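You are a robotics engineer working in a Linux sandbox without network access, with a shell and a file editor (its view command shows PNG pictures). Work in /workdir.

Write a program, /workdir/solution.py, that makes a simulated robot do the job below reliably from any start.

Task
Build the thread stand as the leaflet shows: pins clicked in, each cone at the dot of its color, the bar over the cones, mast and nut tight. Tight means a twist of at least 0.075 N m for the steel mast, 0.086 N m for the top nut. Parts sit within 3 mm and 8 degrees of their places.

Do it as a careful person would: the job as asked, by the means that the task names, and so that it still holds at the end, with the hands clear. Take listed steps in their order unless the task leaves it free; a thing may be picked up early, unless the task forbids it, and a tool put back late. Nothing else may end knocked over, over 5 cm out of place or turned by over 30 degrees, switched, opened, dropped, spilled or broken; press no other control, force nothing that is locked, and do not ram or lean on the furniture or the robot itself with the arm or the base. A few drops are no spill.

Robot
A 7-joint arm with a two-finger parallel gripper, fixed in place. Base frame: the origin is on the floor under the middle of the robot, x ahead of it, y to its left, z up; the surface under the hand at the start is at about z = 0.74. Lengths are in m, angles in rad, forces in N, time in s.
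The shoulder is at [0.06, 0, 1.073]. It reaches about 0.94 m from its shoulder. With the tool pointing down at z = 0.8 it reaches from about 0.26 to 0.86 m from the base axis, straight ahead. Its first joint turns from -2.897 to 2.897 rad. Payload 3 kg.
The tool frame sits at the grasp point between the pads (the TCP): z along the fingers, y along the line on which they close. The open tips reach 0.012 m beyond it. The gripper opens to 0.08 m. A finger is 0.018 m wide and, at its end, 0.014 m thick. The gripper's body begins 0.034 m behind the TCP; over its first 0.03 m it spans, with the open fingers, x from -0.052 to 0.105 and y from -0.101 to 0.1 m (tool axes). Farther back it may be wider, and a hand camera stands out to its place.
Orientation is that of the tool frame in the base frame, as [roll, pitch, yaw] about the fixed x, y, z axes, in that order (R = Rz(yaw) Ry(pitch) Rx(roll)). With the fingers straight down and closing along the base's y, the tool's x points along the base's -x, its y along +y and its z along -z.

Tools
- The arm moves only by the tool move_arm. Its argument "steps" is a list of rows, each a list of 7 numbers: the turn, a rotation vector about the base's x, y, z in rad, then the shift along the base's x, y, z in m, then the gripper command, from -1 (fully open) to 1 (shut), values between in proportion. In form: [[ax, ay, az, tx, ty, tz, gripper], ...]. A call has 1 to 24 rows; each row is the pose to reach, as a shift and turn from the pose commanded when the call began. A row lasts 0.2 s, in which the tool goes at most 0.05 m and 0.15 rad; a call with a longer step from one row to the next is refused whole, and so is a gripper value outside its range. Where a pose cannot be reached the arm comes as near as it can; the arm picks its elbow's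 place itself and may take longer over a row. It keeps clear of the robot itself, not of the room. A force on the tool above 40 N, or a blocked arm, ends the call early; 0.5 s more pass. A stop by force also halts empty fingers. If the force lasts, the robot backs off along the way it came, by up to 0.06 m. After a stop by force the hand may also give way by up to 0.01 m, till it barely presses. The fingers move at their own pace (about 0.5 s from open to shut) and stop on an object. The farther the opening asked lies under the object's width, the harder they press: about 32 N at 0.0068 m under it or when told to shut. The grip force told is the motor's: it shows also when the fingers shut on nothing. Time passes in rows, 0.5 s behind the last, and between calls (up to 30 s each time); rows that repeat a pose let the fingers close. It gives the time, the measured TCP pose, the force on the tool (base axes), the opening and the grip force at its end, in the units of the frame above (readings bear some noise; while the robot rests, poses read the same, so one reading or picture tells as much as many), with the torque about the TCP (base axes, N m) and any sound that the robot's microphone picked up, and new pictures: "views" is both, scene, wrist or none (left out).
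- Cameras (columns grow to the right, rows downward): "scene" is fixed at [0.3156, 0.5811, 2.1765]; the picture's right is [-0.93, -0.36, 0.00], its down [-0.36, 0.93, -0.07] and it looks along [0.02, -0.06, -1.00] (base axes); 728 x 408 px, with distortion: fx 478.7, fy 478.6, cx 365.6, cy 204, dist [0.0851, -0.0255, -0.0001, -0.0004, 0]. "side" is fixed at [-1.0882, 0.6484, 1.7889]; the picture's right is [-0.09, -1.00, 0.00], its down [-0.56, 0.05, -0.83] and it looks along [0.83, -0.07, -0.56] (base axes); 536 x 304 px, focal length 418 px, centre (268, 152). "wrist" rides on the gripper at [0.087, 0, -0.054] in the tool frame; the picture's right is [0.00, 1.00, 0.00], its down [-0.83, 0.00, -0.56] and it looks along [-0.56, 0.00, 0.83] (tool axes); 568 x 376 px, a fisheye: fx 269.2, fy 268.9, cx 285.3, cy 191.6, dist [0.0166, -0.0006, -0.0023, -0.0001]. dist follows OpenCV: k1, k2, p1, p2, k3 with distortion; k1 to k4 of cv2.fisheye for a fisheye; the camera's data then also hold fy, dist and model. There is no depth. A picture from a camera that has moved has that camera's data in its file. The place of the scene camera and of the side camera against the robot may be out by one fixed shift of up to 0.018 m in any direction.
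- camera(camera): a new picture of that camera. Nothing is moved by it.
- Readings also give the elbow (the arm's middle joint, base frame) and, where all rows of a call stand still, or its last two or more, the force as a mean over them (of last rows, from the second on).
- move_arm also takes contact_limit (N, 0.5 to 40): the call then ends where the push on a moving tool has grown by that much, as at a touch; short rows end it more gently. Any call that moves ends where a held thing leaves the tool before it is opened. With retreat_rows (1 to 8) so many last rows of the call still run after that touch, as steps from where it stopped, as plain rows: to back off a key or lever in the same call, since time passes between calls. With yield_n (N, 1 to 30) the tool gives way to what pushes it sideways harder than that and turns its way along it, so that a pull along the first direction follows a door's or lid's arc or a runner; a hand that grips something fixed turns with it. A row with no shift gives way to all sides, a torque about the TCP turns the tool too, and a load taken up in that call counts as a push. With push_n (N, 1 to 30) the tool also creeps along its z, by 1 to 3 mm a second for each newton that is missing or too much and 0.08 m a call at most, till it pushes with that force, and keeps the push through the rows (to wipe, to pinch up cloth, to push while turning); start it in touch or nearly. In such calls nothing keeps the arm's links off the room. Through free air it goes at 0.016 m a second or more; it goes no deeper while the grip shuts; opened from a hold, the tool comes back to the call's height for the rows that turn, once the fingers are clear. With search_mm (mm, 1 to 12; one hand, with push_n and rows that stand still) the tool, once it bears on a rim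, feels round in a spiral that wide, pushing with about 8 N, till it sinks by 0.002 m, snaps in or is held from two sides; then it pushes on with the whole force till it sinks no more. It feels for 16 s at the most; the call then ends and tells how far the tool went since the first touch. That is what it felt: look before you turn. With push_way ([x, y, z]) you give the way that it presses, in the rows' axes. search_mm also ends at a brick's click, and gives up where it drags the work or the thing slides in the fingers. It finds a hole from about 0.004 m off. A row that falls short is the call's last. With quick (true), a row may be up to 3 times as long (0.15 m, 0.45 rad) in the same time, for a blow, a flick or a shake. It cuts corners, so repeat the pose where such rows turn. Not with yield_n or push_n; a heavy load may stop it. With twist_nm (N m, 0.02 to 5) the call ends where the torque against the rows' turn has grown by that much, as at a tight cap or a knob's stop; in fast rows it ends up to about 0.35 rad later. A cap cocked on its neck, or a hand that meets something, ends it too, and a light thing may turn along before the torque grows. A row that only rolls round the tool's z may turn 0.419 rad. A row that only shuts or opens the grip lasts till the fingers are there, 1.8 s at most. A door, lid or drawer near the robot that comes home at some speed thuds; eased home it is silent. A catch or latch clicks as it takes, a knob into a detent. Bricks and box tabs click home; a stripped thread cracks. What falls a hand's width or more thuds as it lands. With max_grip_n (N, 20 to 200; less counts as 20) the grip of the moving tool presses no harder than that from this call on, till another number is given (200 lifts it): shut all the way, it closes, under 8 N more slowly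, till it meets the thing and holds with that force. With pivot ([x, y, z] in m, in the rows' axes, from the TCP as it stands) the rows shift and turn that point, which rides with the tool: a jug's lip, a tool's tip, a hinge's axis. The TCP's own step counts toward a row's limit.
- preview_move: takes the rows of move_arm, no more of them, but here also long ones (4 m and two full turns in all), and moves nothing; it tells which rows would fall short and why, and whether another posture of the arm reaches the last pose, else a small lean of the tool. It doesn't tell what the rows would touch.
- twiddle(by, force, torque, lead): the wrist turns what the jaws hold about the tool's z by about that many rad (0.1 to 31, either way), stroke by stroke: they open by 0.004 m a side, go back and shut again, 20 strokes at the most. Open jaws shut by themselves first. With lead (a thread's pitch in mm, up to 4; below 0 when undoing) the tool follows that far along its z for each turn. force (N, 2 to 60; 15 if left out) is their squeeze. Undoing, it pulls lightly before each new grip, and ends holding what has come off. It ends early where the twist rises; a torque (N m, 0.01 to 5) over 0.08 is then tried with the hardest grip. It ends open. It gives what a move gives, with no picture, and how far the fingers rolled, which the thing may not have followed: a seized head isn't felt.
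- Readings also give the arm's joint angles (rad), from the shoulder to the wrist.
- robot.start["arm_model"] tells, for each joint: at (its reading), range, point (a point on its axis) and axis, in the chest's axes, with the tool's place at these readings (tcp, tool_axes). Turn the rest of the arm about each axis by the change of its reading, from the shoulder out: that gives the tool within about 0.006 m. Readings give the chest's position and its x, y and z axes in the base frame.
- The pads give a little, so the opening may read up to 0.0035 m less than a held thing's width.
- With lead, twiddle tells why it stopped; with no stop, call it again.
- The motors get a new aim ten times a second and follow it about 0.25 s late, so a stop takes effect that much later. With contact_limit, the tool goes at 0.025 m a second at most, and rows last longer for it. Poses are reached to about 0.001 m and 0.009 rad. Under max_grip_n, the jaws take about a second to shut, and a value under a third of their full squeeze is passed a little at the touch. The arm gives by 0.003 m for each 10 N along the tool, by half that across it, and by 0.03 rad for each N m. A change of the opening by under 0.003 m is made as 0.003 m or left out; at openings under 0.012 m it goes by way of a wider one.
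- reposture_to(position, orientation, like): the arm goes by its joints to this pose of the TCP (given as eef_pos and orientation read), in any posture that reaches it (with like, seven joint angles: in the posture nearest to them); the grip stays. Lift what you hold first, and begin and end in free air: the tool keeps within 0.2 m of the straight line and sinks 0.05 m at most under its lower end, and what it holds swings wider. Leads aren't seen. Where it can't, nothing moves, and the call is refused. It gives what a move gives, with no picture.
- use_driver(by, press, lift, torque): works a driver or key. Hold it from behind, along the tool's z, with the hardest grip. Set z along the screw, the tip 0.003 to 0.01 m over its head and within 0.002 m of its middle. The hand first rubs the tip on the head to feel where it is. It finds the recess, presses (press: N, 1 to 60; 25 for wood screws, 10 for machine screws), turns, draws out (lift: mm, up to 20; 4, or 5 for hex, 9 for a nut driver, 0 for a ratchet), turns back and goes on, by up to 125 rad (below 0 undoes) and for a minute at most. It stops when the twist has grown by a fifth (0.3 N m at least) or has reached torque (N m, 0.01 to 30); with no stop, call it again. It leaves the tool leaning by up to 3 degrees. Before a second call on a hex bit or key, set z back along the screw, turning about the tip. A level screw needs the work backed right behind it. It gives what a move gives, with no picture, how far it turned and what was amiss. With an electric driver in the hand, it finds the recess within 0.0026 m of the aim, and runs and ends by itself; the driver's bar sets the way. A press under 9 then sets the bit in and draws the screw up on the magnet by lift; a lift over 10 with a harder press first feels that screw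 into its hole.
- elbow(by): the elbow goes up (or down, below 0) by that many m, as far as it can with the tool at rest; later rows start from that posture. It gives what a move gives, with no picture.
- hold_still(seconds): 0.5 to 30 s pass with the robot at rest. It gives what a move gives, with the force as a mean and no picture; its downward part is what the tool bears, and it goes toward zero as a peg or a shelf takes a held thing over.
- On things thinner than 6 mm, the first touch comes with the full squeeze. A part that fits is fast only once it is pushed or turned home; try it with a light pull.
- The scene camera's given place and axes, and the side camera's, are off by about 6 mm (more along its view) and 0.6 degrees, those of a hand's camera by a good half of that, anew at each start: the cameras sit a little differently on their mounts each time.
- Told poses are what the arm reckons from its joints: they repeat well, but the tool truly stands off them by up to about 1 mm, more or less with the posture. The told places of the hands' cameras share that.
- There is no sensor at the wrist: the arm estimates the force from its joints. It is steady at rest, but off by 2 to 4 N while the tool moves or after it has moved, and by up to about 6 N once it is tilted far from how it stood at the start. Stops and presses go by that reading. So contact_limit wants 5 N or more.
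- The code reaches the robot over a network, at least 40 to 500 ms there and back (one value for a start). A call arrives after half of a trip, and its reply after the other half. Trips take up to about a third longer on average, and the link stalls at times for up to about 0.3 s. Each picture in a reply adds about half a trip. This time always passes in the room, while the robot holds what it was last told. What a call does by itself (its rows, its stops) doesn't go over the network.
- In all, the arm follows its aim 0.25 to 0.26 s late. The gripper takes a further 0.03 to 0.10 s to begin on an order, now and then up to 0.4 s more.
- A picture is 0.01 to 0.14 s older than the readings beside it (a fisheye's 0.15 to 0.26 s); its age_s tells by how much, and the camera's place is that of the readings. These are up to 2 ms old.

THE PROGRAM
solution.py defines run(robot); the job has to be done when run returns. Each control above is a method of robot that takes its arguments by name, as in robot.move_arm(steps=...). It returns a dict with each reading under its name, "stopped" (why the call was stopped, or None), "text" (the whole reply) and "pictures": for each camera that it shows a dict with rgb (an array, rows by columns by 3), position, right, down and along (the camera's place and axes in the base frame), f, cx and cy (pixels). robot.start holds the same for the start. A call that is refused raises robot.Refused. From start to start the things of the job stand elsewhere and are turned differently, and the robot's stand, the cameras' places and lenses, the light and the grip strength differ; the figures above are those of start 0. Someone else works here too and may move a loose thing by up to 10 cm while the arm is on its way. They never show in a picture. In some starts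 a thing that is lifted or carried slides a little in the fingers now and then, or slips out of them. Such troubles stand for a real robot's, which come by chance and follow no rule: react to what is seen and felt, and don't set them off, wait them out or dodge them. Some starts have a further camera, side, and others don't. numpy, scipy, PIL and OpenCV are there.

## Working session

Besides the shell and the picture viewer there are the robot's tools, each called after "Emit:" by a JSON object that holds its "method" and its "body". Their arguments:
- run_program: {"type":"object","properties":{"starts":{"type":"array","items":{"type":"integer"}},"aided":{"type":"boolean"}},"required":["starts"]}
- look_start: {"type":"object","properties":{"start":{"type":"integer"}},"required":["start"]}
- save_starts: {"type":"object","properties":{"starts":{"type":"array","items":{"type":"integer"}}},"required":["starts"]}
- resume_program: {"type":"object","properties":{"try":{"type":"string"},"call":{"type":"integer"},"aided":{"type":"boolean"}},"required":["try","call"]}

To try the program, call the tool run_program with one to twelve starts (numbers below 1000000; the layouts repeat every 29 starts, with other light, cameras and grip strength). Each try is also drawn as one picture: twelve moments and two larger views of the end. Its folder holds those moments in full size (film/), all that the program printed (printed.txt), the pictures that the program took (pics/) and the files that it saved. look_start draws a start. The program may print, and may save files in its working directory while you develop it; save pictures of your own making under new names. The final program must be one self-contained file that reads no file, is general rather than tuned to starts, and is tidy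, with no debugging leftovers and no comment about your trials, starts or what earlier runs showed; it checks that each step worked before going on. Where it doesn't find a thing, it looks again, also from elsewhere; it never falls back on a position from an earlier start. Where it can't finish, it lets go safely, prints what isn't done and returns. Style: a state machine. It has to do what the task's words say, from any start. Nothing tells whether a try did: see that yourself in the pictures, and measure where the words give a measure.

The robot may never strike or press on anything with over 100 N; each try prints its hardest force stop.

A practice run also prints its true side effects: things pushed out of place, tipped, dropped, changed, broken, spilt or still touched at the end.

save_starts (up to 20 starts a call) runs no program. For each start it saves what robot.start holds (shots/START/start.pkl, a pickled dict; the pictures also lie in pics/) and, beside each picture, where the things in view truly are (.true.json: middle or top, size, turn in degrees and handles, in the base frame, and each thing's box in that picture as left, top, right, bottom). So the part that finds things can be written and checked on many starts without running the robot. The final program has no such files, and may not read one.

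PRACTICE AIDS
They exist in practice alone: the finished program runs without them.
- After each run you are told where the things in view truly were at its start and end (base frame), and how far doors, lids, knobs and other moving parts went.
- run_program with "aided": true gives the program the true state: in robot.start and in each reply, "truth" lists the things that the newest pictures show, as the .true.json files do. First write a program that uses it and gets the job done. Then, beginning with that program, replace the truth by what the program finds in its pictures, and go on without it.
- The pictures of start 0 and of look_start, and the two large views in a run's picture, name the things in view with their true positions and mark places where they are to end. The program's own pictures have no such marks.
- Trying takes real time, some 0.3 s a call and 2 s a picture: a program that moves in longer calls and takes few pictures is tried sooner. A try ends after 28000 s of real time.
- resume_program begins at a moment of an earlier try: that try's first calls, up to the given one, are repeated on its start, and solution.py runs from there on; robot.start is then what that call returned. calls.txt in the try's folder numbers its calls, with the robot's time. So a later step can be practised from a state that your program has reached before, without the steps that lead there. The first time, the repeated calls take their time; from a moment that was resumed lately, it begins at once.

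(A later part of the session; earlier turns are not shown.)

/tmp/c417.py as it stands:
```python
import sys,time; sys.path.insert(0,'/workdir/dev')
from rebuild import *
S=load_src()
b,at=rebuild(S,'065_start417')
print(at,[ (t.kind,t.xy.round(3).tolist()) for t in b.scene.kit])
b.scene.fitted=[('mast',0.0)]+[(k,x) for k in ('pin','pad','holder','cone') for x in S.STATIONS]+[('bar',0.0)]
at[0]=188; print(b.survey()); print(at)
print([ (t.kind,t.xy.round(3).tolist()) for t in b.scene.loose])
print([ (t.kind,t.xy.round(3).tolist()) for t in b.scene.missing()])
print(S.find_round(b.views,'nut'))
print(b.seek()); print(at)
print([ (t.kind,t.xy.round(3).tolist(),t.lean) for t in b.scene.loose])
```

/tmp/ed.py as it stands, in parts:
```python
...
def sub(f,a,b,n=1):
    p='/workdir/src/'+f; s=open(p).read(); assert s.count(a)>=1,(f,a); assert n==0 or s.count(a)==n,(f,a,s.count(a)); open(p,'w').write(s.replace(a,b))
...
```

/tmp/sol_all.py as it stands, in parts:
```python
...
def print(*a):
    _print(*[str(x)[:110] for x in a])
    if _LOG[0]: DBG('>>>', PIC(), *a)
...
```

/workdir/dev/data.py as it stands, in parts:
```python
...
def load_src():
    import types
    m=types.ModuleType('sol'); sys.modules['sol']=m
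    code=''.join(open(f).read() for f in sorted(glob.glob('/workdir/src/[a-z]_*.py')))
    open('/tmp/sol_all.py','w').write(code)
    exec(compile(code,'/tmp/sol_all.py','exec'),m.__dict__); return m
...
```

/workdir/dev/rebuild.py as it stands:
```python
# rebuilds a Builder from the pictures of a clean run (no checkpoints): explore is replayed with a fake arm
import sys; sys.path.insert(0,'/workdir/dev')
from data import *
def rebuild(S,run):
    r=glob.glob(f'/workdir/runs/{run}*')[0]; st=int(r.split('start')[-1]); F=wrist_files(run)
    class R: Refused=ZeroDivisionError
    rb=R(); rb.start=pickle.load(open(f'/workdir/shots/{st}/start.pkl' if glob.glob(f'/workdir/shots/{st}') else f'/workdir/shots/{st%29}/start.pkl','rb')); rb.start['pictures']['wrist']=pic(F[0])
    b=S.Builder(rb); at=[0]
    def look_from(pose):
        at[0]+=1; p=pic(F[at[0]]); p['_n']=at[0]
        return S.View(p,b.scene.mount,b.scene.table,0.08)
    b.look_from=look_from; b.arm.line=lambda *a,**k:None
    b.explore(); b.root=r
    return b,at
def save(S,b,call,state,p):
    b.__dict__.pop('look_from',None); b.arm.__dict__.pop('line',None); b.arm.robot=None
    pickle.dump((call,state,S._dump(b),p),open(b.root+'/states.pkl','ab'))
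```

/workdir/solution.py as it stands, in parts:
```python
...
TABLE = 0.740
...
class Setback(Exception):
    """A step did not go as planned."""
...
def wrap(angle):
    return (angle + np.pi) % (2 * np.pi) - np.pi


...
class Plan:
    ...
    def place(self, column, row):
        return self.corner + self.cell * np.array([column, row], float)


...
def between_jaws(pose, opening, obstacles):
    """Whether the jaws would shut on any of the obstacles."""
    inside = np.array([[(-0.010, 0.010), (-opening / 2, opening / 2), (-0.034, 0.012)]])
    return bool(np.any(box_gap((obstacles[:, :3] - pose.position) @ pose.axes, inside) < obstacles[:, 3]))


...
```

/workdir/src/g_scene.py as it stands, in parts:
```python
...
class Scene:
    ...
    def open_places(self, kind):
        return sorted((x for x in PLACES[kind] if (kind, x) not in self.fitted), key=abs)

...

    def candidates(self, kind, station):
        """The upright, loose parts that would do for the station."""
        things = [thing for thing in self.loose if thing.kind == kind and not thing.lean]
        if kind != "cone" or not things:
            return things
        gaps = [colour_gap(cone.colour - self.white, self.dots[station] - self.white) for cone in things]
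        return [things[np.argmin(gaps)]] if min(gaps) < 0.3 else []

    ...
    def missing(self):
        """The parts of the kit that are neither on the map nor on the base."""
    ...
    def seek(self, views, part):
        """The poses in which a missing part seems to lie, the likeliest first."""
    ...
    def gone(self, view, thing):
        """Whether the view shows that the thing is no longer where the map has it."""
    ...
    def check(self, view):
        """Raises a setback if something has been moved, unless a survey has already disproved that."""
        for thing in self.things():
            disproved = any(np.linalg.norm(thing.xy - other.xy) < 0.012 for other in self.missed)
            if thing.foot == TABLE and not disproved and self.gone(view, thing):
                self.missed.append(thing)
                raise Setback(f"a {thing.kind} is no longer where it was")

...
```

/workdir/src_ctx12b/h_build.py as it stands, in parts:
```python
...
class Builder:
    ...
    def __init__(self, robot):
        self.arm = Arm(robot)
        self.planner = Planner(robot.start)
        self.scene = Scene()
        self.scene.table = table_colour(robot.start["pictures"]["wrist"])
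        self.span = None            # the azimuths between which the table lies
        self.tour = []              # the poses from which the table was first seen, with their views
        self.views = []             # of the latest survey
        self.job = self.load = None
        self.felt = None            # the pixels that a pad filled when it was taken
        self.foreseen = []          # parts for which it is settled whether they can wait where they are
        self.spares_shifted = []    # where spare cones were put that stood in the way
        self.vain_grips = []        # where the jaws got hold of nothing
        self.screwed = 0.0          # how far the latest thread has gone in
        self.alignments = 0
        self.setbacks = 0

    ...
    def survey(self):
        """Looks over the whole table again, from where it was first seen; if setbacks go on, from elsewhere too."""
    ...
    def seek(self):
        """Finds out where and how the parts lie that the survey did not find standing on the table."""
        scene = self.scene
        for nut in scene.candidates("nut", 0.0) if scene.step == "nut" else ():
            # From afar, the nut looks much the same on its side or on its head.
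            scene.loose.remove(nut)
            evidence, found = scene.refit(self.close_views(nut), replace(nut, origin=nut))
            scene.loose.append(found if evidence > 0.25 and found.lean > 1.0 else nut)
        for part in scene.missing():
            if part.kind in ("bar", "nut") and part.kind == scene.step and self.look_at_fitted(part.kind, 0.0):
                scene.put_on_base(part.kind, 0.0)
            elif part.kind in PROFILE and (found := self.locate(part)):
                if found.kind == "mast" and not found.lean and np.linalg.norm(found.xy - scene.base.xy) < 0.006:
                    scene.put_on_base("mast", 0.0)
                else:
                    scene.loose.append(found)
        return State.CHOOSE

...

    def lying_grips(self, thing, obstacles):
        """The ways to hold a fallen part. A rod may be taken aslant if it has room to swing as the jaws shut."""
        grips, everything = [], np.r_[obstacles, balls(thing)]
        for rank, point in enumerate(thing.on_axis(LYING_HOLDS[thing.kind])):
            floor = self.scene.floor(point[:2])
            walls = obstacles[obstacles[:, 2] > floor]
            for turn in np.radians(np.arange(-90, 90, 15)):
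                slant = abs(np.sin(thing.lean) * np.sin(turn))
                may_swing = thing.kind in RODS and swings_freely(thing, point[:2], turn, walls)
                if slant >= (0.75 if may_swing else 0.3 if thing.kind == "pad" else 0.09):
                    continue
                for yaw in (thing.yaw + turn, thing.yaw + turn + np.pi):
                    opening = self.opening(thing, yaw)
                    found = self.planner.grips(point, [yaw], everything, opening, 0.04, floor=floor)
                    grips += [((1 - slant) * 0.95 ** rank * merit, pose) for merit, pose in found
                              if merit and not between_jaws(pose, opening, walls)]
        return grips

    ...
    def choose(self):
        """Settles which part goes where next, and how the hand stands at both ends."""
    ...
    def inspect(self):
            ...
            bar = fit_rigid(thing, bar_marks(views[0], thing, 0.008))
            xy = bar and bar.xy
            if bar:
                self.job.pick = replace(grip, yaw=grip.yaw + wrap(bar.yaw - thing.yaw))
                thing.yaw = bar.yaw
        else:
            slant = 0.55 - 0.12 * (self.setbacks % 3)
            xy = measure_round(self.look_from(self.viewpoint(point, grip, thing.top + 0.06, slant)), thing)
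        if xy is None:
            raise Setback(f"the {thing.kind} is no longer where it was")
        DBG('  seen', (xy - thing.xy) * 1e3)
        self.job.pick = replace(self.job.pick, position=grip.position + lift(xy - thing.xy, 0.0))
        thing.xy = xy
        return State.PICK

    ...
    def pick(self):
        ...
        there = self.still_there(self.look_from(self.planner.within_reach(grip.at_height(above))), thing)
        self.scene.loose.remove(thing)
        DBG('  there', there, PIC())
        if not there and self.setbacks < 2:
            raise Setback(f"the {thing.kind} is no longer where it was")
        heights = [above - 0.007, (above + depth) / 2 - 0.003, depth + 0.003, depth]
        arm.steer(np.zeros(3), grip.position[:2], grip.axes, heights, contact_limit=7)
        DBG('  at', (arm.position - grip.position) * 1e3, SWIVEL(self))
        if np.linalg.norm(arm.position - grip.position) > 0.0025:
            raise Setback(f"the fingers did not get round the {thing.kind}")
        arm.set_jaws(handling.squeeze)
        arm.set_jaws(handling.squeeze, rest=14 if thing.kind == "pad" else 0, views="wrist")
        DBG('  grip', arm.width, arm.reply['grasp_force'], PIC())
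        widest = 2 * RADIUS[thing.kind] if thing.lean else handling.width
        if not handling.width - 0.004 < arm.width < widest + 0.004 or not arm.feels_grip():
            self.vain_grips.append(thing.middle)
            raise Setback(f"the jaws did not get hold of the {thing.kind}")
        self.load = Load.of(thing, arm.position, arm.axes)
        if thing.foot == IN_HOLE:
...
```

View /workdir/v/a.png

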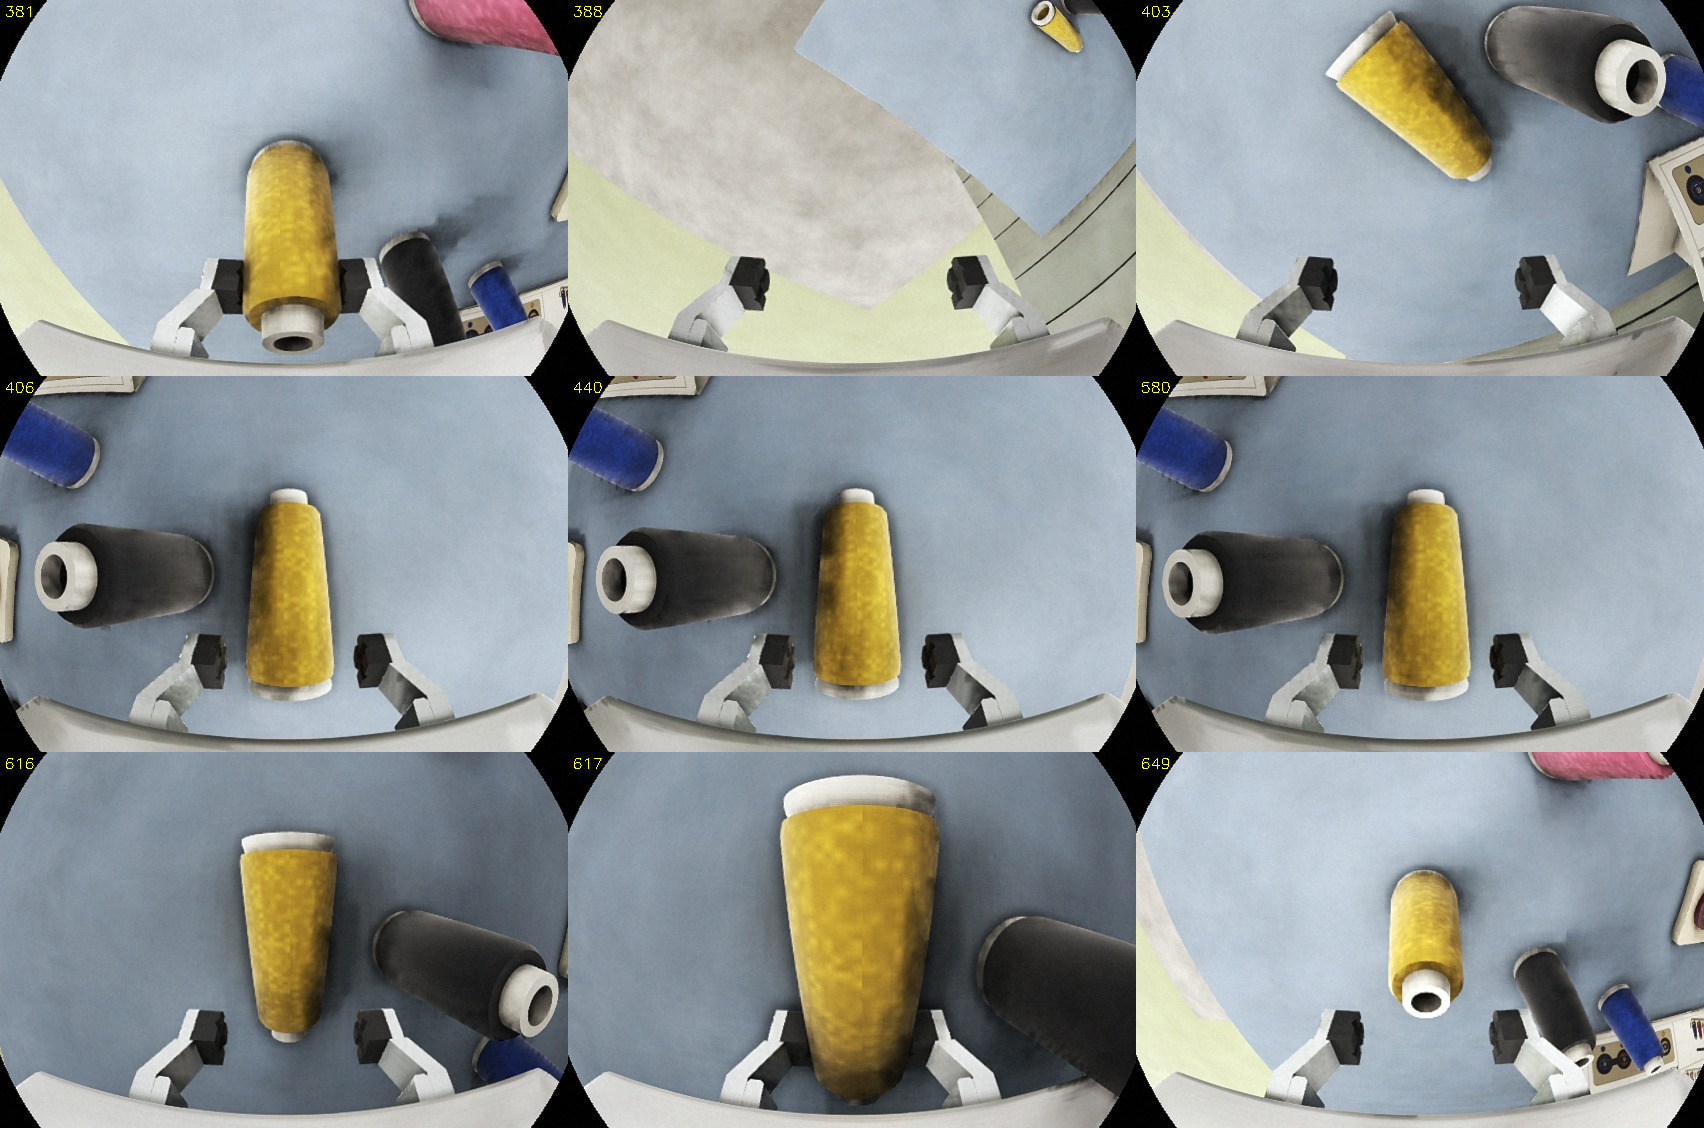

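```bash
cd /workdir && cp -r src src_ctx13_before && python3 - <<'E'
import sys; sys.path.insert(0,'dev')
from ed import sub
sub('g_scene.py','''    def candidates(self, kind, station):
        """The upright, loose parts that would do for the station."""
        things = [thing for thing in self.loose if thing.kind == kind and not thing.lean]
        if kind != "cone" or not things:
            return things
''','''    def doubts(self, thing):
        """How often a view has failed to show a thing at this one's place."""
        return sum(np.linalg.norm(thing.xy - other.xy) < 0.012 for other in self.missed)

    def short_of(self, kind):
        """Whether the map has fewer parts of this kind than the stand still needs."""
        return sum(thing.kind == kind for thing in self.loose) < len(self.open_places(kind))

    def candidates(self, kind, station):
        """The upright, loose parts that would do for the station; of too many, the least doubtful ones."""
        things = [thing for thing in self.loose if thing.kind == kind and not thing.lean]
        if kind != "cone" or not things:
            return sorted(things, key=self.doubts)[:len(self.open_places(kind))]
''')
sub('g_scene.py','''            disproved = any(np.linalg.norm(thing.xy - other.xy) < 0.012 for other in self.missed)
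            if thing.foot == TABLE and not disproved and self.gone(view, thing):''','''            if thing.foot == TABLE and not self.doubts(thing) and self.gone(view, thing):''')
sub('h_build.py','''        for part in scene.missing():
            if part.kind in ("bar", "nut")''','''        for part in scene.missing():
            # The first survey may have counted one part too many.
            doubtful = any(scene.doubts(thing) > 1 for thing in scene.loose if thing.kind == part.kind == scene.step)
            if part.kind != "cone" and not scene.short_of(part.kind) and not doubtful:
                continue
            if part.kind in ("bar", "nut")''')
sub('h_build.py','''        if xy is None:
            raise Setback(f"the {thing.kind} is no longer where it was")''','''        if xy is None:
            self.scene.missed.append(thing)
            raise Setback(f"the {thing.kind} is no longer where it was")''')
sub('h_build.py','''        self.vain_grips = []        # where the jaws got hold of nothing
''','''        self.vain_grips = []        # where the jaws got hold of nothing
        self.blocked_grips = []     # the poses that the hand did not get down to
''')
sub('h_build.py','''    def lying_grips(self, thing, obstacles):''','''    def times_blocked(self, grip):
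        return sum(np.linalg.norm(grip.position - other.position) < 0.015 and abs(wrap(grip.yaw - other.yaw)) < 0.2
                   for other in self.blocked_grips)

    def lying_grips(self, thing, obstacles):''')
sub('h_build.py','''                    grips += [((1 - slant) * 0.95 ** rank * merit, pose) for merit, pose in found
                              if merit and not between_jaws(pose, opening, walls)]''','''                    grips += [((1 - slant) * 0.95 ** rank * 0.4 ** self.times_blocked(pose) * merit, pose)
                              for merit, pose in found if merit and not between_jaws(pose, opening, walls)]''')
sub('h_build.py','''> 0.0025:
            raise Setback(f"the fingers did not get round the {thing.kind}")''','''> 0.0025:
            self.blocked_grips.append(grip)
            raise Setback(f"the fingers did not get round the {thing.kind}")''')
E
python3 dev/final.py && python3 dev/lint.py solution.py; diff solution_065.py.bak solution.py; grep -n "class Thing" -B2 -A12 src/*.py | head -30
cat >> /tmp/c417.py <<'E'
b.setbacks=1
print(b.choose(), b.job.thing.kind, b.job.thing.xy, b.job.station)
E
cat > /tmp/c411.py <<'E'
import sys,time; sys.path.insert(0,'/workdir/dev')
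from rebuild import *
S=load_src()
b,at=rebuild(S,'065_start411')
b.scene.fitted=[('mast',0.0)]+[(k,x) for k in ('pin','pad','holder') for x in S.STATIONS]+[('cone',x) for x in S.STATIONS if abs(x)<0.1]
at[0]=381; b.setbacks=2; print(b.survey()); print(at)
print(b.seek()); print(at)
for i in range(3):
    print(b.choose(), b.job.thing.kind, b.job.pick, b.job.place); b.blocked_grips.append(b.job.pick); b.setbacks+=1
E
export OMP_NUM_THREADS=1; (timeout 300 python3 /tmp/c417.py 2>&1 | tail -9 > /tmp/o417) & (timeout 300 python3 /tmp/c411.py 2>&1 | tail -14 > /tmp/o411); wait; cat /tmp/o417 /tmp/o411
```

```text
2615 lines
attrs never read set()
1372a1373,1380
>     def doubts(self, thing):
>         """How often a view has failed to show a thing at this one's place."""
>         return sum(np.linalg.norm(thing.xy - other.xy) < 0.012 for other in self.missed)
> 
>     def short_of(self, kind):
>         """Whether the map has fewer parts of this kind than the stand still needs."""
>         return sum(thing.kind == kind for thing in self.loose) < len(self.open_places(kind))
> 
1374c1382
<         """The upright, loose parts that would do for the station."""
---
>         """The upright, loose parts that would do for the station; of too many, the least doubtful ones."""
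1377c1385
<             return things
---
>             return sorted(things, key=self.doubts)[:len(self.open_places(kind))]
1668,1669c1676
<             disproved = any(np.linalg.norm(thing.xy - other.xy) < 0.012 for other in self.missed)
<             if thing.foot == TABLE and not disproved and self.gone(view, thing):
---
>             if thing.foot == TABLE and not self.doubts(thing) and self.gone(view, thing):
1755a1763
>         self.blocked_grips = []     # the poses that the hand did not get down to
1941a1950,1953
>             # The first survey may have counted one part too many.
>             doubtful = any(scene.doubts(thing) > 1 for thing in scene.loose if thing.kind == part.kind == scene.step)
>             if part.kind != "cone" and not scene.short_of(part.kind) and not doubtful:
>                 continue
1957a1970,1973
>     def times_blocked(self, grip):
>         return sum(np.linalg.norm(grip.position - other.position) < 0.015 and abs(wrap(grip.yaw - other.yaw)) < 0.2
>                    for other in self.blocked_grips)
> 
1972,1973c1988,1989
<                     grips += [((1 - slant) * 0.95 ** rank * merit, pose) for merit, pose in found
<                               if merit and not between_jaws(pose, opening, walls)]
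---
>                     grips += [((1 - slant) * 0.95 ** rank * 0.4 ** self.times_blocked(pose) * merit, pose)
>                               for merit, pose in found if merit and not between_jaws(pose, opening, walls)]
2262a2279
>             self.scene.missed.append(thing)
2292a2310
>             self.blocked_grips.append(grip)
src/c_find.py-3-
src/c_find.py-4-@dataclass(eq=False)
src/c_find.py:5:class Thing:
src/c_find.py-6-    kind: str
src/c_find.py-7-    xy: np.ndarray
src/c_find.py-8-    yaw: float = 0.0
src/c_find.py-9-    foot: float = TABLE                     # height of its underside
src/c_find.py-10-    colour: np.ndarray = None
src/c_find.py-11-    lean: float = 0.0                       # of its axis, from the upright toward its yaw
src/c_find.py-12-    origin: "Thing" = None                  # of a fallen part: how it stood at first
src/c_find.py-13-
src/c_find.py-14-    @property
src/c_find.py-15-    def axis(self):
src/c_find.py-16-        return lift(np.sin(self.lean) * heading(self.yaw), np.cos(self.lean))
src/c_find.py-17-
[('cone', [0.714, 0.078]), ('cone', [0.856, 0.219]), ('nut', [0.585, 0.087])]
[('holder', [0.548, 0.696])]
[Thing(kind='nut', xy=array([0.59, 0.09]), yaw=0.0, foot=0.74, colour=None, lean=0.0, origin=None)]
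  refit 0.4142 ([0.586, 0.0862, 0.7498], ([-34.24,  12.1 ]))
State.CHOOSE
[212]
[('cone', [0.714, 0.078], 0.0), ('cone', [0.856, 0.219], 0.0), ('nut', [0.585, 0.087], 0.0)]
== nut 0.0 from [0.58 0.09] r 0.53 tilt -4/-4 lean 0 merit 0.86 rel -9 -> 24 
State.INSPECT nut [0.59 0.09] 0.0
survey c0/p0 base(0.346,0.487,-45) rack(0.180,0.745,140) leaf(0.535,0.612,310) bar(0.196,0.437,146) cone(0.643,0.289) cone(0.601,0.428) cone(0.501,0.148) nut(0.356,0.274)
State.SEEK
[399]
  seek cone [((0.57), [0.703, 0.243, 0.764]), ((0.42), [0.7, 0.24, 0.764]), ((0.41), [0.69, 0.24, 0.779])]
  refit 0.42 ([0.7022, 0.2439, 0.7623], ([59.47, 94.11]))
  close c0/p0
State.CHOOSE
[403]
== cone None from [0.67 0.2 ] r 0.64 tilt -35/-35 lean 94 merit 0.15 rel -138 -> -100 [0.66 0.1 ]
State.PICK cone Pose(position=array([0.69, 0.22, 0.76]), yaw=np.float64(4.179588897363224), tilt=np.float64(-0.6108652381980153)) Pose(position=array([0.66, 0.1 , 0.76]), yaw=np.float64(4.71238898038469), tilt=np.float64(-0.6108652381980155))
== cone None from [0.67 0.2 ] r 0.64 tilt 16/16 lean 94 merit 0.14 rel 42 -> 80 [0.66 0.1 ]
State.PICK cone Pose(position=array([0.69, 0.22, 0.76]), yaw=np.float64(1.0379962437734305), tilt=np.float64(0.2792526803190927)) Pose(position=array([0.66, 0.1 , 0.76]), yaw=np.float64(1.5707963267948966), tilt=np.float64(0.27925268031909267))
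== cone None from [0.67 0.2 ] r 0.64 tilt -35/-35 lean 94 merit 0.10 rel -138 -> -100 [0.66 0.1 ]
State.PICK cone Pose(position=array([0.69, 0.22, 0.76]), yaw=np.float64(4.179588897363224), tilt=np.float64(-0.6108652381980153)) Pose(position=array([0.66, 0.1 , 0.76]), yaw=np.float64(4.71238898038469), tilt=np.float64(-0.6108652381980155))
```

```bash
cd /workdir && cp solution.py solution_066.py.bak && cp -r src src_ctx13a && python3 -c "import solution; print(solution.run)" && grep -nE "DBG|CHECKPOINT|SURVEYED|CHOSEN|open\(|pickle|truth" solution.py; awk 'length>120' solution.py | wc -l
```

```text
<function run at 0x7f1dda698c20>
0
```

Emit:
{"method": "run_program", "body": {"starts": [417,420,421,422,423,424,425,426,427,428,429]}}

```text
start 417: the program ran to its end; ended at 3156 s after 978 calls; force stops 0; side effects: none; picture: runs/067_start417/film.png
truly, at the start (base frame, m): thread stand base middle [0.558, 0.408, 0.754], turned -47.0 degrees; felt pad middle [0.195, 0.49, 0.744], turned -52.0 degrees; cone holder middle [0.548, 0.696, 0.756], turned -13.0 degrees; yellow thread cone middle [0.79, 0.116, 0.796], turned 69.0 degrees; felt pad middle [0.207, 0.658, 0.744], turned -27.0 degrees; cone holder middle [0.329, 0.444, 0.756], turned 136.0 degrees; green thread cone middle [0.71, 0.242, 0.796], turned -46.0 degrees; felt pad middle [0.466, 0.776, 0.744], turned 102.0 degrees; cone holder middle [0.595, 0.229, 0.756], turned -121.0 degrees; red thread cone middle [0.655, 0.145, 0.796], turned -84.0 degrees; felt pad middle [0.324, 0.559, 0.744], turned -50.0 degrees; cone holder middle [0.532, 0.58, 0.756], turned -103.0 degrees; blue thread cone middle [0.792, 0.283, 0.796], turned -94.0 degrees; thread guide bar middle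 [0.442, 0.305, 0.745], turned -44.0 degrees; spool pin middle [0.418, 0.604, 0.788], turned -42.0 degrees; spool pin middle [0.387, 0.632, 0.788], turned -42.0 degrees
truly, at the end (base frame, m): thread stand base middle [0.558, 0.408, 0.754], turned -47.0 degrees; felt pad middle [0.52, 0.448, 0.758], turned 11.0 degrees; cone holder middle [0.643, 0.316, 0.778], turned -147.0 degrees; yellow thread cone middle [0.472, 0.499, 0.818], turned 92.0 degrees; felt pad middle [0.643, 0.316, 0.758], turned -83.0 degrees; cone holder middle [0.52, 0.448, 0.778], turned -161.0 degrees; green thread cone middle [0.52, 0.448, 0.818], turned -33.0 degrees; felt pad middle [0.473, 0.499, 0.758], turned -14.0 degrees; cone holder middle [0.473, 0.499, 0.778], turned -29.0 degrees; red thread cone middle [0.595, 0.368, 0.818], turned 179.0 degrees; felt pad middle [0.595, 0.368, 0.758], turned -8.0 degrees; cone holder middle [0.595, 0.368, 0.778], turned -49.0 degrees; blue thread cone middle [0.644, 0.317, 0.818], turned 8.0 degrees; thread guide bar middle [0.558, 0.408, 0.964], turned 131.0 degrees; spool pin middle [0.472, 0.499, 0.787], turned -86.0 degrees; spool pin middle [0.595, 0.368, 0.787], turned -168.0 degrees
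carry: the holder slipped out of the fingers
The stand is built.

start 420: the program ran to its end; ended at 2232 s after 713 calls; force stops 0; side effects: none; picture: runs/067_start420/film.png
truly, at the start (base frame, m): thread stand base middle [0.448, 0.335, 0.754], turned -48.0 degrees; felt pad middle [0.132, 0.495, 0.744], turned -124.0 degrees; cone holder middle [0.569, 0.453, 0.756], turned -82.0 degrees; yellow thread cone middle [0.731, 0.053, 0.796], turned -127.0 degrees; felt pad middle [0.24, 0.478, 0.744], turned -95.0 degrees; cone holder middle [0.346, 0.293, 0.756], turned -93.0 degrees; green thread cone middle [0.627, 0.143, 0.796], turned -70.0 degrees; felt pad middle [0.415, 0.75, 0.744], turned 92.0 degrees; cone holder middle [0.196, 0.391, 0.756], turned -111.0 degrees; red thread cone middle [0.557, 0.098, 0.796], turned 34.0 degrees; felt pad middle [0.181, 0.724, 0.744], turned 138.0 degrees; cone holder middle [0.599, 0.393, 0.756], turned 137.0 degrees; blue thread cone middle [0.692, 0.26, 0.796], turned -16.0 degrees; thread guide bar middle [0.319, 0.233, 0.745], turned -47.0 degrees; spool pin middle [0.454, 0.571, 0.788], turned -31.0 degrees; spool pin middle [0.418, 0.593, 0.788], turned -31.0 degrees
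truly, at the end (base frame, m): thread stand base middle [0.448, 0.334, 0.754], turned -48.0 degrees; felt pad middle [0.485, 0.293, 0.758], turned 137.0 degrees; cone holder middle [0.485, 0.293, 0.778], turned -140.0 degrees; yellow thread cone middle [0.362, 0.427, 0.818], turned -104.0 degrees; felt pad middle [0.41, 0.375, 0.758], turned -103.0 degrees; cone holder middle [0.363, 0.427, 0.778], turned -10.0 degrees; green thread cone middle [0.41, 0.376, 0.818], turned -57.0 degrees; felt pad middle [0.532, 0.242, 0.758], turned 165.0 degrees; cone holder middle [0.41, 0.375, 0.778], turned -149.0 degrees; red thread cone middle [0.485, 0.294, 0.818], turned -34.0 degrees; felt pad middle [0.363, 0.427, 0.758], turned 27.0 degrees; cone holder middle [0.532, 0.242, 0.778], turned 39.0 degrees; blue thread cone middle [0.532, 0.243, 0.818], turned -63.0 degrees; thread guide bar middle [0.447, 0.334, 0.964], turned -50.0 degrees; spool pin middle [0.364, 0.427, 0.787], turned -81.0 degrees; spool pin middle [0.532, 0.242, 0.786], turned 11.0 degrees
verify: the pad does not show in its place
carry: the pad has slid in the fingers, and is put back to be taken anew
The stand is built.

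start 421: the program ran to its end; ended at 1677 s after 548 calls; force stops 0; side effects: none; picture: runs/067_start421/film.png
truly, at the start (base frame, m): thread stand base middle [0.505, 0.317, 0.754], turned -45.0 degrees; felt pad middle [0.269, 0.436, 0.744], turned 61.0 degrees; cone holder middle [0.318, 0.374, 0.756], turned -126.0 degrees; yellow thread cone middle [0.713, 0.068, 0.796], turned 110.0 degrees; felt pad middle [0.15, 0.646, 0.744], turned -18.0 degrees; cone holder middle [0.202, 0.499, 0.756], turned -35.0 degrees; green thread cone middle [0.635, 0.126, 0.796], turned 105.0 degrees; felt pad middle [0.366, 0.508, 0.744], turned 9.0 degrees; cone holder middle [0.456, 0.213, 0.756], turned -39.0 degrees; red thread cone middle [0.556, 0.035, 0.796], turned -103.0 degrees; felt pad middle [0.313, 0.768, 0.744], turned -45.0 degrees; cone holder middle [0.649, 0.405, 0.756], turned 121.0 degrees; blue thread cone middle [0.755, 0.324, 0.796], turned 63.0 degrees; thread guide bar middle [0.359, 0.217, 0.745], turned -39.0 degrees; spool pin middle [0.465, 0.547, 0.788], turned -60.0 degrees; spool pin middle [0.444, 0.583, 0.788], turned -60.0 degrees
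truly, at the end (base frame, m): thread stand base middle [0.505, 0.316, 0.754], turned -45.0 degrees; felt pad middle [0.416, 0.405, 0.758], turned 68.0 degrees; cone holder middle [0.593, 0.228, 0.778], turned 160.0 degrees; yellow thread cone middle [0.416, 0.406, 0.818], turned -158.0 degrees; felt pad middle [0.544, 0.278, 0.758], turned -24.0 degrees; cone holder middle [0.544, 0.278, 0.778], turned 178.0 degrees; green thread cone middle [0.466, 0.355, 0.818], turned 95.0 degrees; felt pad middle [0.466, 0.355, 0.758], turned 33.0 degrees; cone holder middle [0.416, 0.405, 0.778], turned 16.0 degrees; red thread cone middle [0.544, 0.279, 0.818], turned 152.0 degrees; felt pad middle [0.593, 0.228, 0.758], turned 70.0 degrees; cone holder middle [0.466, 0.355, 0.778], turned 126.0 degrees; blue thread cone middle [0.594, 0.228, 0.818], turned 8.0 degrees; thread guide bar middle [0.505, 0.316, 0.964], turned 134.0 degrees; steel mast middle [0.505, 0.316, 0.866], turned -91.0 degrees; top nut middle [0.505, 0.316, 0.978], turned -35.0 degrees
The stand is built.

start 422: the program ran to its end; ended at 1525 s after 540 calls; force stops 0; side effects: none; picture: runs/067_start422/film.png
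truly, at the start (base frame, m): thread stand base middle [0.593, 0.318, 0.754], turned -41.0 degrees; felt pad middle [0.273, 0.473, 0.744], turned -52.0 degrees; cone holder middle [0.357, 0.465, 0.756], turned 40.0 degrees; yellow thread cone middle [0.823, 0.004, 0.796], turned -33.0 degrees; felt pad middle [0.207, 0.666, 0.744], turned 52.0 degrees; cone holder middle [0.761, 0.199, 0.756], turned -124.0 degrees; green thread cone middle [0.791, 0.134, 0.796], turned 32.0 degrees; felt pad middle [0.565, 0.539, 0.744], turned -136.0 degrees; cone holder middle [0.606, 0.479, 0.756], turned 116.0 degrees; red thread cone middle [0.706, 0.067, 0.796], turned 94.0 degrees; felt pad middle [0.274, 0.603, 0.744], turned -127.0 degrees; cone holder middle [0.375, 0.387, 0.756], turned -7.0 degrees; blue thread cone middle [0.852, 0.233, 0.796], turned -108.0 degrees; thread guide bar middle [0.469, 0.209, 0.745], turned -50.0 degrees; spool pin middle [0.507, 0.599, 0.788], turned -27.0 degrees; spool pin middle [0.47, 0.618, 0.788], turned -27.0 degrees
truly, at the end (base frame, m): thread stand base middle [0.592, 0.318, 0.754], turned -41.0 degrees; felt pad middle [0.687, 0.236, 0.758], turned 138.0 degrees; cone holder middle [0.634, 0.282, 0.778], turned -61.0 degrees; yellow thread cone middle [0.499, 0.401, 0.818], turned -4.0 degrees; felt pad middle [0.551, 0.355, 0.758], turned 22.0 degrees; cone holder middle [0.552, 0.355, 0.778], turned 175.0 degrees; green thread cone middle [0.552, 0.355, 0.818], turned 20.0 degrees; felt pad middle [0.498, 0.4, 0.758], turned -126.0 degrees; cone holder middle [0.498, 0.4, 0.778], turned -155.0 degrees; red thread cone middle [0.635, 0.282, 0.818], turned 13.0 degrees; felt pad middle [0.634, 0.282, 0.758], turned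 62.0 degrees; cone holder middle [0.687, 0.236, 0.778], turned -147.0 degrees; blue thread cone middle [0.688, 0.236, 0.818], turned -39.0 degrees; thread guide bar middle [0.593, 0.318, 0.964], turned 136.0 degrees; spool pin middle [0.551, 0.354, 0.787], turned 93.0 degrees; spool pin middle [0.498, 0.4, 0.787], turned -80.0 degrees
The stand is built.

start 423: the program ran to its end; ended at 1544 s after 541 calls; force stops 0; side effects: none; picture: runs/067_start423/film.png
truly, at the start (base frame, m): thread stand base middle [0.432, 0.381, 0.754], turned -48.0 degrees; felt pad middle [0.137, 0.661, 0.744], turned -111.0 degrees; cone holder middle [0.368, 0.695, 0.756], turned 123.0 degrees; yellow thread cone middle [0.686, 0.11, 0.796], turned -37.0 degrees; felt pad middle [0.076, 0.496, 0.744], turned 5.0 degrees; cone holder middle [0.25, 0.519, 0.756], turned 142.0 degrees; green thread cone middle [0.619, 0.189, 0.796], turned 35.0 degrees; felt pad middle [0.518, 0.457, 0.744], turned -60.0 degrees; cone holder middle [0.52, 0.003, 0.756], turned 12.0 degrees; red thread cone middle [0.572, 0.136, 0.796], turned -42.0 degrees; felt pad middle [0.46, 0.526, 0.744], turned -40.0 degrees; cone holder middle [0.612, 0.468, 0.756], turned -41.0 degrees; blue thread cone middle [0.679, 0.351, 0.796], turned 41.0 degrees; thread guide bar middle [0.25, 0.297, 0.745], turned 144.0 degrees; spool pin middle [0.347, 0.614, 0.788], turned -45.0 degrees; spool pin middle [0.318, 0.644, 0.788], turned -45.0 degrees
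truly, at the end (base frame, m): thread stand base middle [0.432, 0.381, 0.754], turned -48.0 degrees; felt pad middle [0.47, 0.34, 0.758], turned -178.0 degrees; cone holder middle [0.348, 0.474, 0.778], turned 166.0 degrees; yellow thread cone middle [0.349, 0.474, 0.818], turned 55.0 degrees; felt pad middle [0.395, 0.422, 0.758], turned 59.0 degrees; cone holder middle [0.469, 0.341, 0.778], turned 34.0 degrees; green thread cone middle [0.395, 0.423, 0.818], turned 57.0 degrees; felt pad middle [0.517, 0.288, 0.758], turned -119.0 degrees; cone holder middle [0.517, 0.288, 0.778], turned 64.0 degrees; red thread cone middle [0.469, 0.341, 0.818], turned -149.0 degrees; felt pad middle [0.349, 0.474, 0.758], turned -38.0 degrees; cone holder middle [0.395, 0.422, 0.778], turned 71.0 degrees; blue thread cone middle [0.516, 0.29, 0.818], turned -17.0 degrees; thread guide bar middle [0.433, 0.381, 0.964], turned 129.0 degrees; spool pin middle [0.395, 0.422, 0.787], turned 63.0 degrees; spool pin middle [0.469, 0.34, 0.787], turned 5.0 degrees
The stand is built.

start 424: the program ran to its end; ended at 1866 s after 609 calls; force stops 0; side effects: none; picture: runs/067_start424/film.png
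truly, at the start (base frame, m): thread stand base middle [0.669, -0.017, 0.754], turned 63.0 degrees; felt pad middle [0.401, 0.431, 0.744], turned 154.0 degrees; cone holder middle [0.349, 0.338, 0.756], turned -27.0 degrees; yellow thread cone middle [0.569, -0.317, 0.796], turned -1.0 degrees; felt pad middle [0.547, 0.428, 0.744], turned -87.0 degrees; cone holder middle [0.496, -0.077, 0.756], turned -168.0 degrees; green thread cone middle [0.569, -0.241, 0.796], turned -96.0 degrees; felt pad middle [0.479, 0.046, 0.744], turned 21.0 degrees; cone holder middle [0.415, 0.183, 0.756], turned 171.0 degrees; red thread cone middle [0.405, -0.278, 0.796], turned -9.0 degrees; felt pad middle [0.502, 0.25, 0.744], turned 76.0 degrees; cone holder middle [0.481, -0.157, 0.756], turned 20.0 degrees; blue thread cone middle [0.756, -0.24, 0.796], turned 66.0 degrees; thread guide bar middle [0.414, -0.009, 0.745], turned -90.0 degrees; spool pin middle [0.725, 0.234, 0.788], turned -100.0 degrees; spool pin middle [0.732, 0.275, 0.788], turned -100.0 degrees
truly, at the end (base frame, m): thread stand base middle [0.669, -0.018, 0.754], turned 63.0 degrees; felt pad middle [0.725, 0.094, 0.758], turned 66.0 degrees; cone holder middle [0.645, -0.067, 0.778], turned -164.0 degrees; yellow thread cone middle [0.614, -0.13, 0.818], turned 42.0 degrees; felt pad middle [0.614, -0.129, 0.758], turned -125.0 degrees; cone holder middle [0.726, 0.094, 0.778], turned -166.0 degrees; green thread cone middle [0.645, -0.067, 0.818], turned 137.0 degrees; felt pad middle [0.694, 0.031, 0.758], turned 105.0 degrees; cone holder middle [0.694, 0.031, 0.778], turned -120.0 degrees; red thread cone middle [0.694, 0.032, 0.818], turned 14.0 degrees; felt pad middle [0.645, -0.067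, 0.758], turned -69.0 degrees; cone holder middle [0.614, -0.13, 0.778], turned 115.0 degrees; blue thread cone middle [0.726, 0.094, 0.818], turned 90.0 degrees; thread guide bar middle [0.669, -0.017, 0.964], turned -115.0 degrees; spool pin middle [0.694, 0.031, 0.787], turned -47.0 degrees; spool pin middle [0.645, -0.067, 0.787], turned 137.0 degrees
fit: the pad slipped out of the fingers
inspect: the holder is no longer where it was
The stand is built.

start 425: the program ran to its end; ended at 6262 s after 1510 calls; force stops 0; side effects: ts holder on the floor; picture: runs/067_start425/film.png
truly, at the start (base frame, m): thread stand base middle [0.484, 0.436, 0.754], turned -44.0 degrees; felt pad middle [0.159, 0.598, 0.744], turned -109.0 degrees; cone holder middle [0.623, 0.487, 0.756], turned 102.0 degrees; yellow thread cone middle [0.736, 0.056, 0.796], turned -45.0 degrees; felt pad middle [0.103, 0.714, 0.744], turned -57.0 degrees; cone holder middle [0.53, 0.191, 0.756], turned 135.0 degrees; green thread cone middle [0.634, 0.252, 0.796], turned -58.0 degrees; felt pad middle [0.188, 0.494, 0.744], turned -101.0 degrees; cone holder middle [0.208, 0.386, 0.756], turned 107.0 degrees; red thread cone middle [0.573, 0.146, 0.796], turned -36.0 degrees; felt pad middle [0.489, 0.664, 0.744], turned -94.0 degrees; cone holder middle [0.302, 0.55, 0.756], turned 141.0 degrees; blue thread cone middle [0.747, 0.357, 0.796], turned 96.0 degrees; thread guide bar middle [0.385, 0.29, 0.745], turned -33.0 degrees; spool pin middle [0.378, 0.637, 0.788], turned -33.0 degrees; spool pin middle [0.343, 0.66, 0.788], turned -33.0 degrees
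truly, at the end (base frame, m): thread stand base middle [0.484, 0.436, 0.754], turned -44.0 degrees; felt pad middle [0.394, 0.523, 0.758], turned -114.0 degrees; cone holder middle [0.394, 0.523, 0.778], turned -96.0 degrees; yellow thread cone middle [0.736, 0.056, 0.796], turned -45.0 degrees; felt pad middle [0.523, 0.399, 0.758], turned -158.0 degrees; cone holder middle [0.446, 0.475, 0.778], turned -166.0 degrees; green thread cone middle [0.634, 0.252, 0.796], turned -58.0 degrees; felt pad middle [0.445, 0.474, 0.758], turned 9.0 degrees; cone holder middle [0.026, 0.536, 0.016], turned -127.0 degrees; red thread cone middle [0.573, 0.146, 0.796], turned -36.0 degrees; felt pad middle [0.574, 0.349, 0.758], turned -163.0 degrees; cone holder middle [0.521, 0.398, 0.779], turned 20.0 degrees; blue thread cone middle [0.747, 0.357, 0.796], turned 96.0 degrees; thread guide bar middle [0.385, 0.29, 0.745], turned -33.0 degrees; spool pin middle [0.575, 0.348, 0.787], turned -105.0 degrees; spool pin middle [0.394, 0.523, 0.787], turned -83.0 degrees
carry: the pin slipped out of the fingers
carry: the holder slipped out of the fingers
choose: no holder is to be seen
choose: no holder is to be seen
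choose: no holder is to be seen
choose: no holder is to be seen
choose: no holder is to be seen
Not done: 1 x holder, 4 x cone, 1 x bar, 1 x nut

start 426: the program ran to its end; ended at 4051 s after 902 calls; force stops 0; side effects: none; picture: runs/067_start426/film.png
truly, at the start (base frame, m): thread stand base middle [0.657, 0.398, 0.754], turned 135.0 degrees; felt pad middle [0.563, 0.269, 0.744], turned 53.0 degrees; cone holder middle [0.294, 0.424, 0.756], turned -88.0 degrees; yellow thread cone middle [0.788, 0.065, 0.796], turned 20.0 degrees; felt pad middle [0.142, 0.525, 0.744], turned 156.0 degrees; cone holder middle [0.385, 0.466, 0.756], turned 36.0 degrees; green thread cone middle [0.728, 0.185, 0.796], turned -49.0 degrees; felt pad middle [0.467, 0.391, 0.744], turned 54.0 degrees; cone holder middle [0.49, 0.29, 0.756], turned 118.0 degrees; red thread cone middle [0.601, 0.088, 0.796], turned -69.0 degrees; felt pad middle [0.218, 0.652, 0.744], turned -150.0 degrees; cone holder middle [0.598, 0.193, 0.756], turned -150.0 degrees; blue thread cone middle [0.812, 0.213, 0.796], turned 61.0 degrees; thread guide bar middle [0.441, 0.235, 0.745], turned -50.0 degrees; spool pin middle [0.452, 0.598, 0.788], turned -50.0 degrees; spool pin middle [0.425, 0.63, 0.788], turned -50.0 degrees
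truly, at the end (base frame, m): thread stand base middle [0.657, 0.398, 0.754], turned 135.0 degrees; felt pad middle [0.563, 0.269, 0.744], turned 53.0 degrees; cone holder middle [0.294, 0.424, 0.756], turned -88.0 degrees; yellow thread cone middle [0.788, 0.065, 0.796], turned 20.0 degrees; felt pad middle [0.142, 0.525, 0.744], turned 156.0 degrees; cone holder middle [0.385, 0.466, 0.756], turned 36.0 degrees; green thread cone middle [0.728, 0.185, 0.796], turned -49.0 degrees; felt pad middle [0.467, 0.391, 0.744], turned 54.0 degrees; cone holder middle [0.49, 0.29, 0.756], turned 118.0 degrees; red thread cone middle [0.601, 0.088, 0.796], turned -69.0 degrees; felt pad middle [0.218, 0.652, 0.744], turned -150.0 degrees; cone holder middle [0.598, 0.193, 0.756], turned -150.0 degrees; blue thread cone middle [0.812, 0.213, 0.796], turned 61.0 degrees; thread guide bar middle [0.441, 0.235, 0.745], turned -50.0 degrees; spool pin middle [0.746, 0.31, 0.787], turned 153.0 degrees; spool pin middle [0.705, 0.393, 0.758], turned -66.0 degrees
carry: the pin slipped out of the fingers
fit: the pin slipped out of the fingers
choose: no pin is to be seen
choose: no pin is to be seen
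choose: no pin is to be seen
choose: no pin is to be seen
choose: no pin is to be seen
choose: no pin is to be seen
choose: no pin is to be seen
choose: no pin is to be seen
choose: no pin is to be seen
choose: no pin is to be seen
choose: no pin is to be seen
choose: no pin is to be seen
choose: no pin is to be seen
choose: no pin is to be seen
choose: no pin is to be seen
Not done: 1 x pin, 4 x pad, 4 x holder, 4 x cone, 1 x bar, 1 x nut

start 427: the program ran to its end; ended at 1653 s after 567 calls; force stops 0; side effects: none; picture: runs/067_start427/film.png
truly, at the start (base frame, m): thread stand base middle [0.473, 0.455, 0.754], turned -50.0 degrees; felt pad middle [0.456, 0.711, 0.744], turned -5.0 degrees; cone holder middle [0.116, 0.536, 0.756], turned -1.0 degrees; yellow thread cone middle [0.754, 0.089, 0.796], turned -141.0 degrees; felt pad middle [0.139, 0.684, 0.744], turned 69.0 degrees; cone holder middle [0.312, 0.456, 0.756], turned 171.0 degrees; green thread cone middle [0.635, 0.212, 0.796], turned 42.0 degrees; felt pad middle [0.548, 0.607, 0.744], turned -6.0 degrees; cone holder middle [0.255, 0.533, 0.756], turned 164.0 degrees; red thread cone middle [0.547, 0.18, 0.796], turned -52.0 degrees; felt pad middle [0.033, 0.714, 0.744], turned -108.0 degrees; cone holder middle [0.417, 0.332, 0.756], turned -124.0 degrees; blue thread cone middle [0.68, 0.303, 0.796], turned -121.0 degrees; thread guide bar middle [0.336, 0.311, 0.745], turned 131.0 degrees; spool pin middle [0.331, 0.688, 0.788], turned -43.0 degrees; spool pin middle [0.3, 0.717, 0.788], turned -43.0 degrees
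truly, at the end (base frame, m): thread stand base middle [0.473, 0.455, 0.754], turned -50.0 degrees; felt pad middle [0.393, 0.551, 0.758], turned -145.0 degrees; cone holder middle [0.392, 0.551, 0.778], turned -21.0 degrees; yellow thread cone middle [0.393, 0.551, 0.818], turned -81.0 degrees; felt pad middle [0.508, 0.413, 0.758], turned 103.0 degrees; cone holder middle [0.508, 0.413, 0.778], turned 91.0 degrees; green thread cone middle [0.439, 0.497, 0.818], turned 102.0 degrees; felt pad middle [0.552, 0.359, 0.758], turned 165.0 degrees; cone holder middle [0.553, 0.359, 0.778], turned -165.0 degrees; red thread cone middle [0.508, 0.412, 0.818], turned -142.0 degrees; felt pad middle [0.437, 0.497, 0.758], turned -55.0 degrees; cone holder middle [0.438, 0.497, 0.778], turned -13.0 degrees; blue thread cone middle [0.554, 0.359, 0.818], turned -41.0 degrees; thread guide bar middle [0.472, 0.455, 0.964], turned 130.0 degrees; spool pin middle [0.438, 0.497, 0.787], turned 67.0 degrees; spool pin middle [0.508, 0.412, 0.787], turned 5.0 degrees
pick: the pad is no longer where it was
The stand is built.

start 428: the program ran to its end; ended at 1612 s after 544 calls; force stops 0; side effects: none; picture: runs/067_start428/film.png
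truly, at the start (base frame, m): thread stand base middle [0.577, 0.363, 0.754], turned -42.0 degrees; felt pad middle [0.23, 0.522, 0.744], turned -40.0 degrees; cone holder middle [0.391, 0.311, 0.756], turned 146.0 degrees; yellow thread cone middle [0.815, 0.02, 0.796], turned 159.0 degrees; felt pad middle [0.129, 0.624, 0.744], turned 178.0 degrees; cone holder middle [0.244, 0.405, 0.756], turned -17.0 degrees; green thread cone middle [0.712, 0.147, 0.796], turned -173.0 degrees; felt pad middle [0.519, 0.649, 0.744], turned 113.0 degrees; cone holder middle [0.623, 0.498, 0.756], turned -104.0 degrees; red thread cone middle [0.6, 0.168, 0.796], turned 63.0 degrees; felt pad middle [0.367, 0.487, 0.744], turned 54.0 degrees; cone holder middle [0.627, 0.012, 0.756], turned 161.0 degrees; blue thread cone middle [0.793, 0.188, 0.796], turned -119.0 degrees; thread guide bar middle [0.413, 0.219, 0.745], turned -46.0 degrees; spool pin middle [0.456, 0.562, 0.788], turned -45.0 degrees; spool pin middle [0.426, 0.592, 0.788], turned -45.0 degrees
truly, at the end (base frame, m): thread stand base middle [0.576, 0.363, 0.754], turned -42.0 degrees; felt pad middle [0.669, 0.279, 0.758], turned 138.0 degrees; cone holder middle [0.535, 0.4, 0.778], turned -156.0 degrees; yellow thread cone middle [0.483, 0.447, 0.818], turned -153.0 degrees; felt pad middle [0.617, 0.326, 0.758], turned 146.0 degrees; cone holder middle [0.669, 0.28, 0.778], turned 161.0 degrees; green thread cone middle [0.535, 0.399, 0.818], turned 125.0 degrees; felt pad middle [0.483, 0.446, 0.758], turned -18.0 degrees; cone holder middle [0.483, 0.446, 0.778], turned -56.0 degrees; red thread cone middle [0.618, 0.328, 0.818], turned 21.0 degrees; felt pad middle [0.536, 0.4, 0.758], turned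 132.0 degrees; cone holder middle [0.617, 0.326, 0.778], turned -51.0 degrees; blue thread cone middle [0.669, 0.28, 0.818], turned -131.0 degrees; thread guide bar middle [0.576, 0.363, 0.964], turned 138.0 degrees; spool pin middle [0.483, 0.446, 0.787], turned -81.0 degrees; spool pin middle [0.669, 0.279, 0.787], turned 153.0 degrees
The stand is built.

start 429: the program ran to its end; ended at 2662 s after 842 calls; force stops 0; side effects: none; picture: runs/067_start429/film.png
truly, at the start (base frame, m): thread stand base middle [0.533, 0.32, 0.754], turned -46.0 degrees; felt pad middle [0.242, 0.585, 0.744], turned 54.0 degrees; cone holder middle [0.378, 0.333, 0.756], turned -125.0 degrees; yellow thread cone middle [0.865, 0.033, 0.796], turned 28.0 degrees; felt pad middle [0.295, 0.481, 0.744], turned -57.0 degrees; cone holder middle [0.657, 0.401, 0.756], turned 28.0 degrees; green thread cone middle [0.706, 0.09, 0.796], turned -25.0 degrees; felt pad middle [0.167, 0.509, 0.744], turned -71.0 degrees; cone holder middle [0.64, -0.085, 0.756], turned 135.0 degrees; red thread cone middle [0.611, 0.047, 0.796], turned 145.0 degrees; felt pad middle [0.251, 0.416, 0.744], turned -46.0 degrees; cone holder middle [0.527, 0.18, 0.756], turned 134.0 degrees; blue thread cone middle [0.737, 0.315, 0.796], turned -169.0 degrees; thread guide bar middle [0.343, 0.247, 0.745], turned 135.0 degrees; spool pin middle [0.426, 0.525, 0.788], turned -59.0 degrees; spool pin middle [0.404, 0.561, 0.788], turned -59.0 degrees
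truly, at the end (base frame, m): thread stand base middle [0.533, 0.32, 0.754], turned -46.0 degrees; felt pad middle [0.571, 0.28, 0.758], turned 139.0 degrees; cone holder middle [0.571, 0.28, 0.778], turned 149.0 degrees; yellow thread cone middle [0.448, 0.41, 0.818], turned -29.0 degrees; felt pad middle [0.495, 0.36, 0.758], turned -43.0 degrees; cone holder middle [0.495, 0.359, 0.778], turned 131.0 degrees; green thread cone middle [0.495, 0.358, 0.818], turned 15.0 degrees; felt pad middle [0.447, 0.41, 0.758], turned -87.0 degrees; cone holder middle [0.619, 0.229, 0.778], turned 126.0 degrees; red thread cone middle [0.572, 0.28, 0.818], turned 68.0 degrees; felt pad middle [0.619, 0.229, 0.758], turned 148.0 degrees; cone holder middle [0.447, 0.41, 0.778], turned -173.0 degrees; blue thread cone middle [0.618, 0.229, 0.818], turned 135.0 degrees; thread guide bar middle [0.532, 0.32, 0.964], turned 131.0 degrees; spool pin middle [0.571, 0.28, 0.787], turned 15.0 degrees; spool pin middle [0.619, 0.229, 0.787], turned -169.0 degrees
carry: the pin slipped out of the fingers
set_down: the pin slipped out of the fingers
pick: the pin slipped out of the fingers
fit: the pad slipped out of the fingers
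pick: the bar slipped out of the fingers
The stand is built.
```

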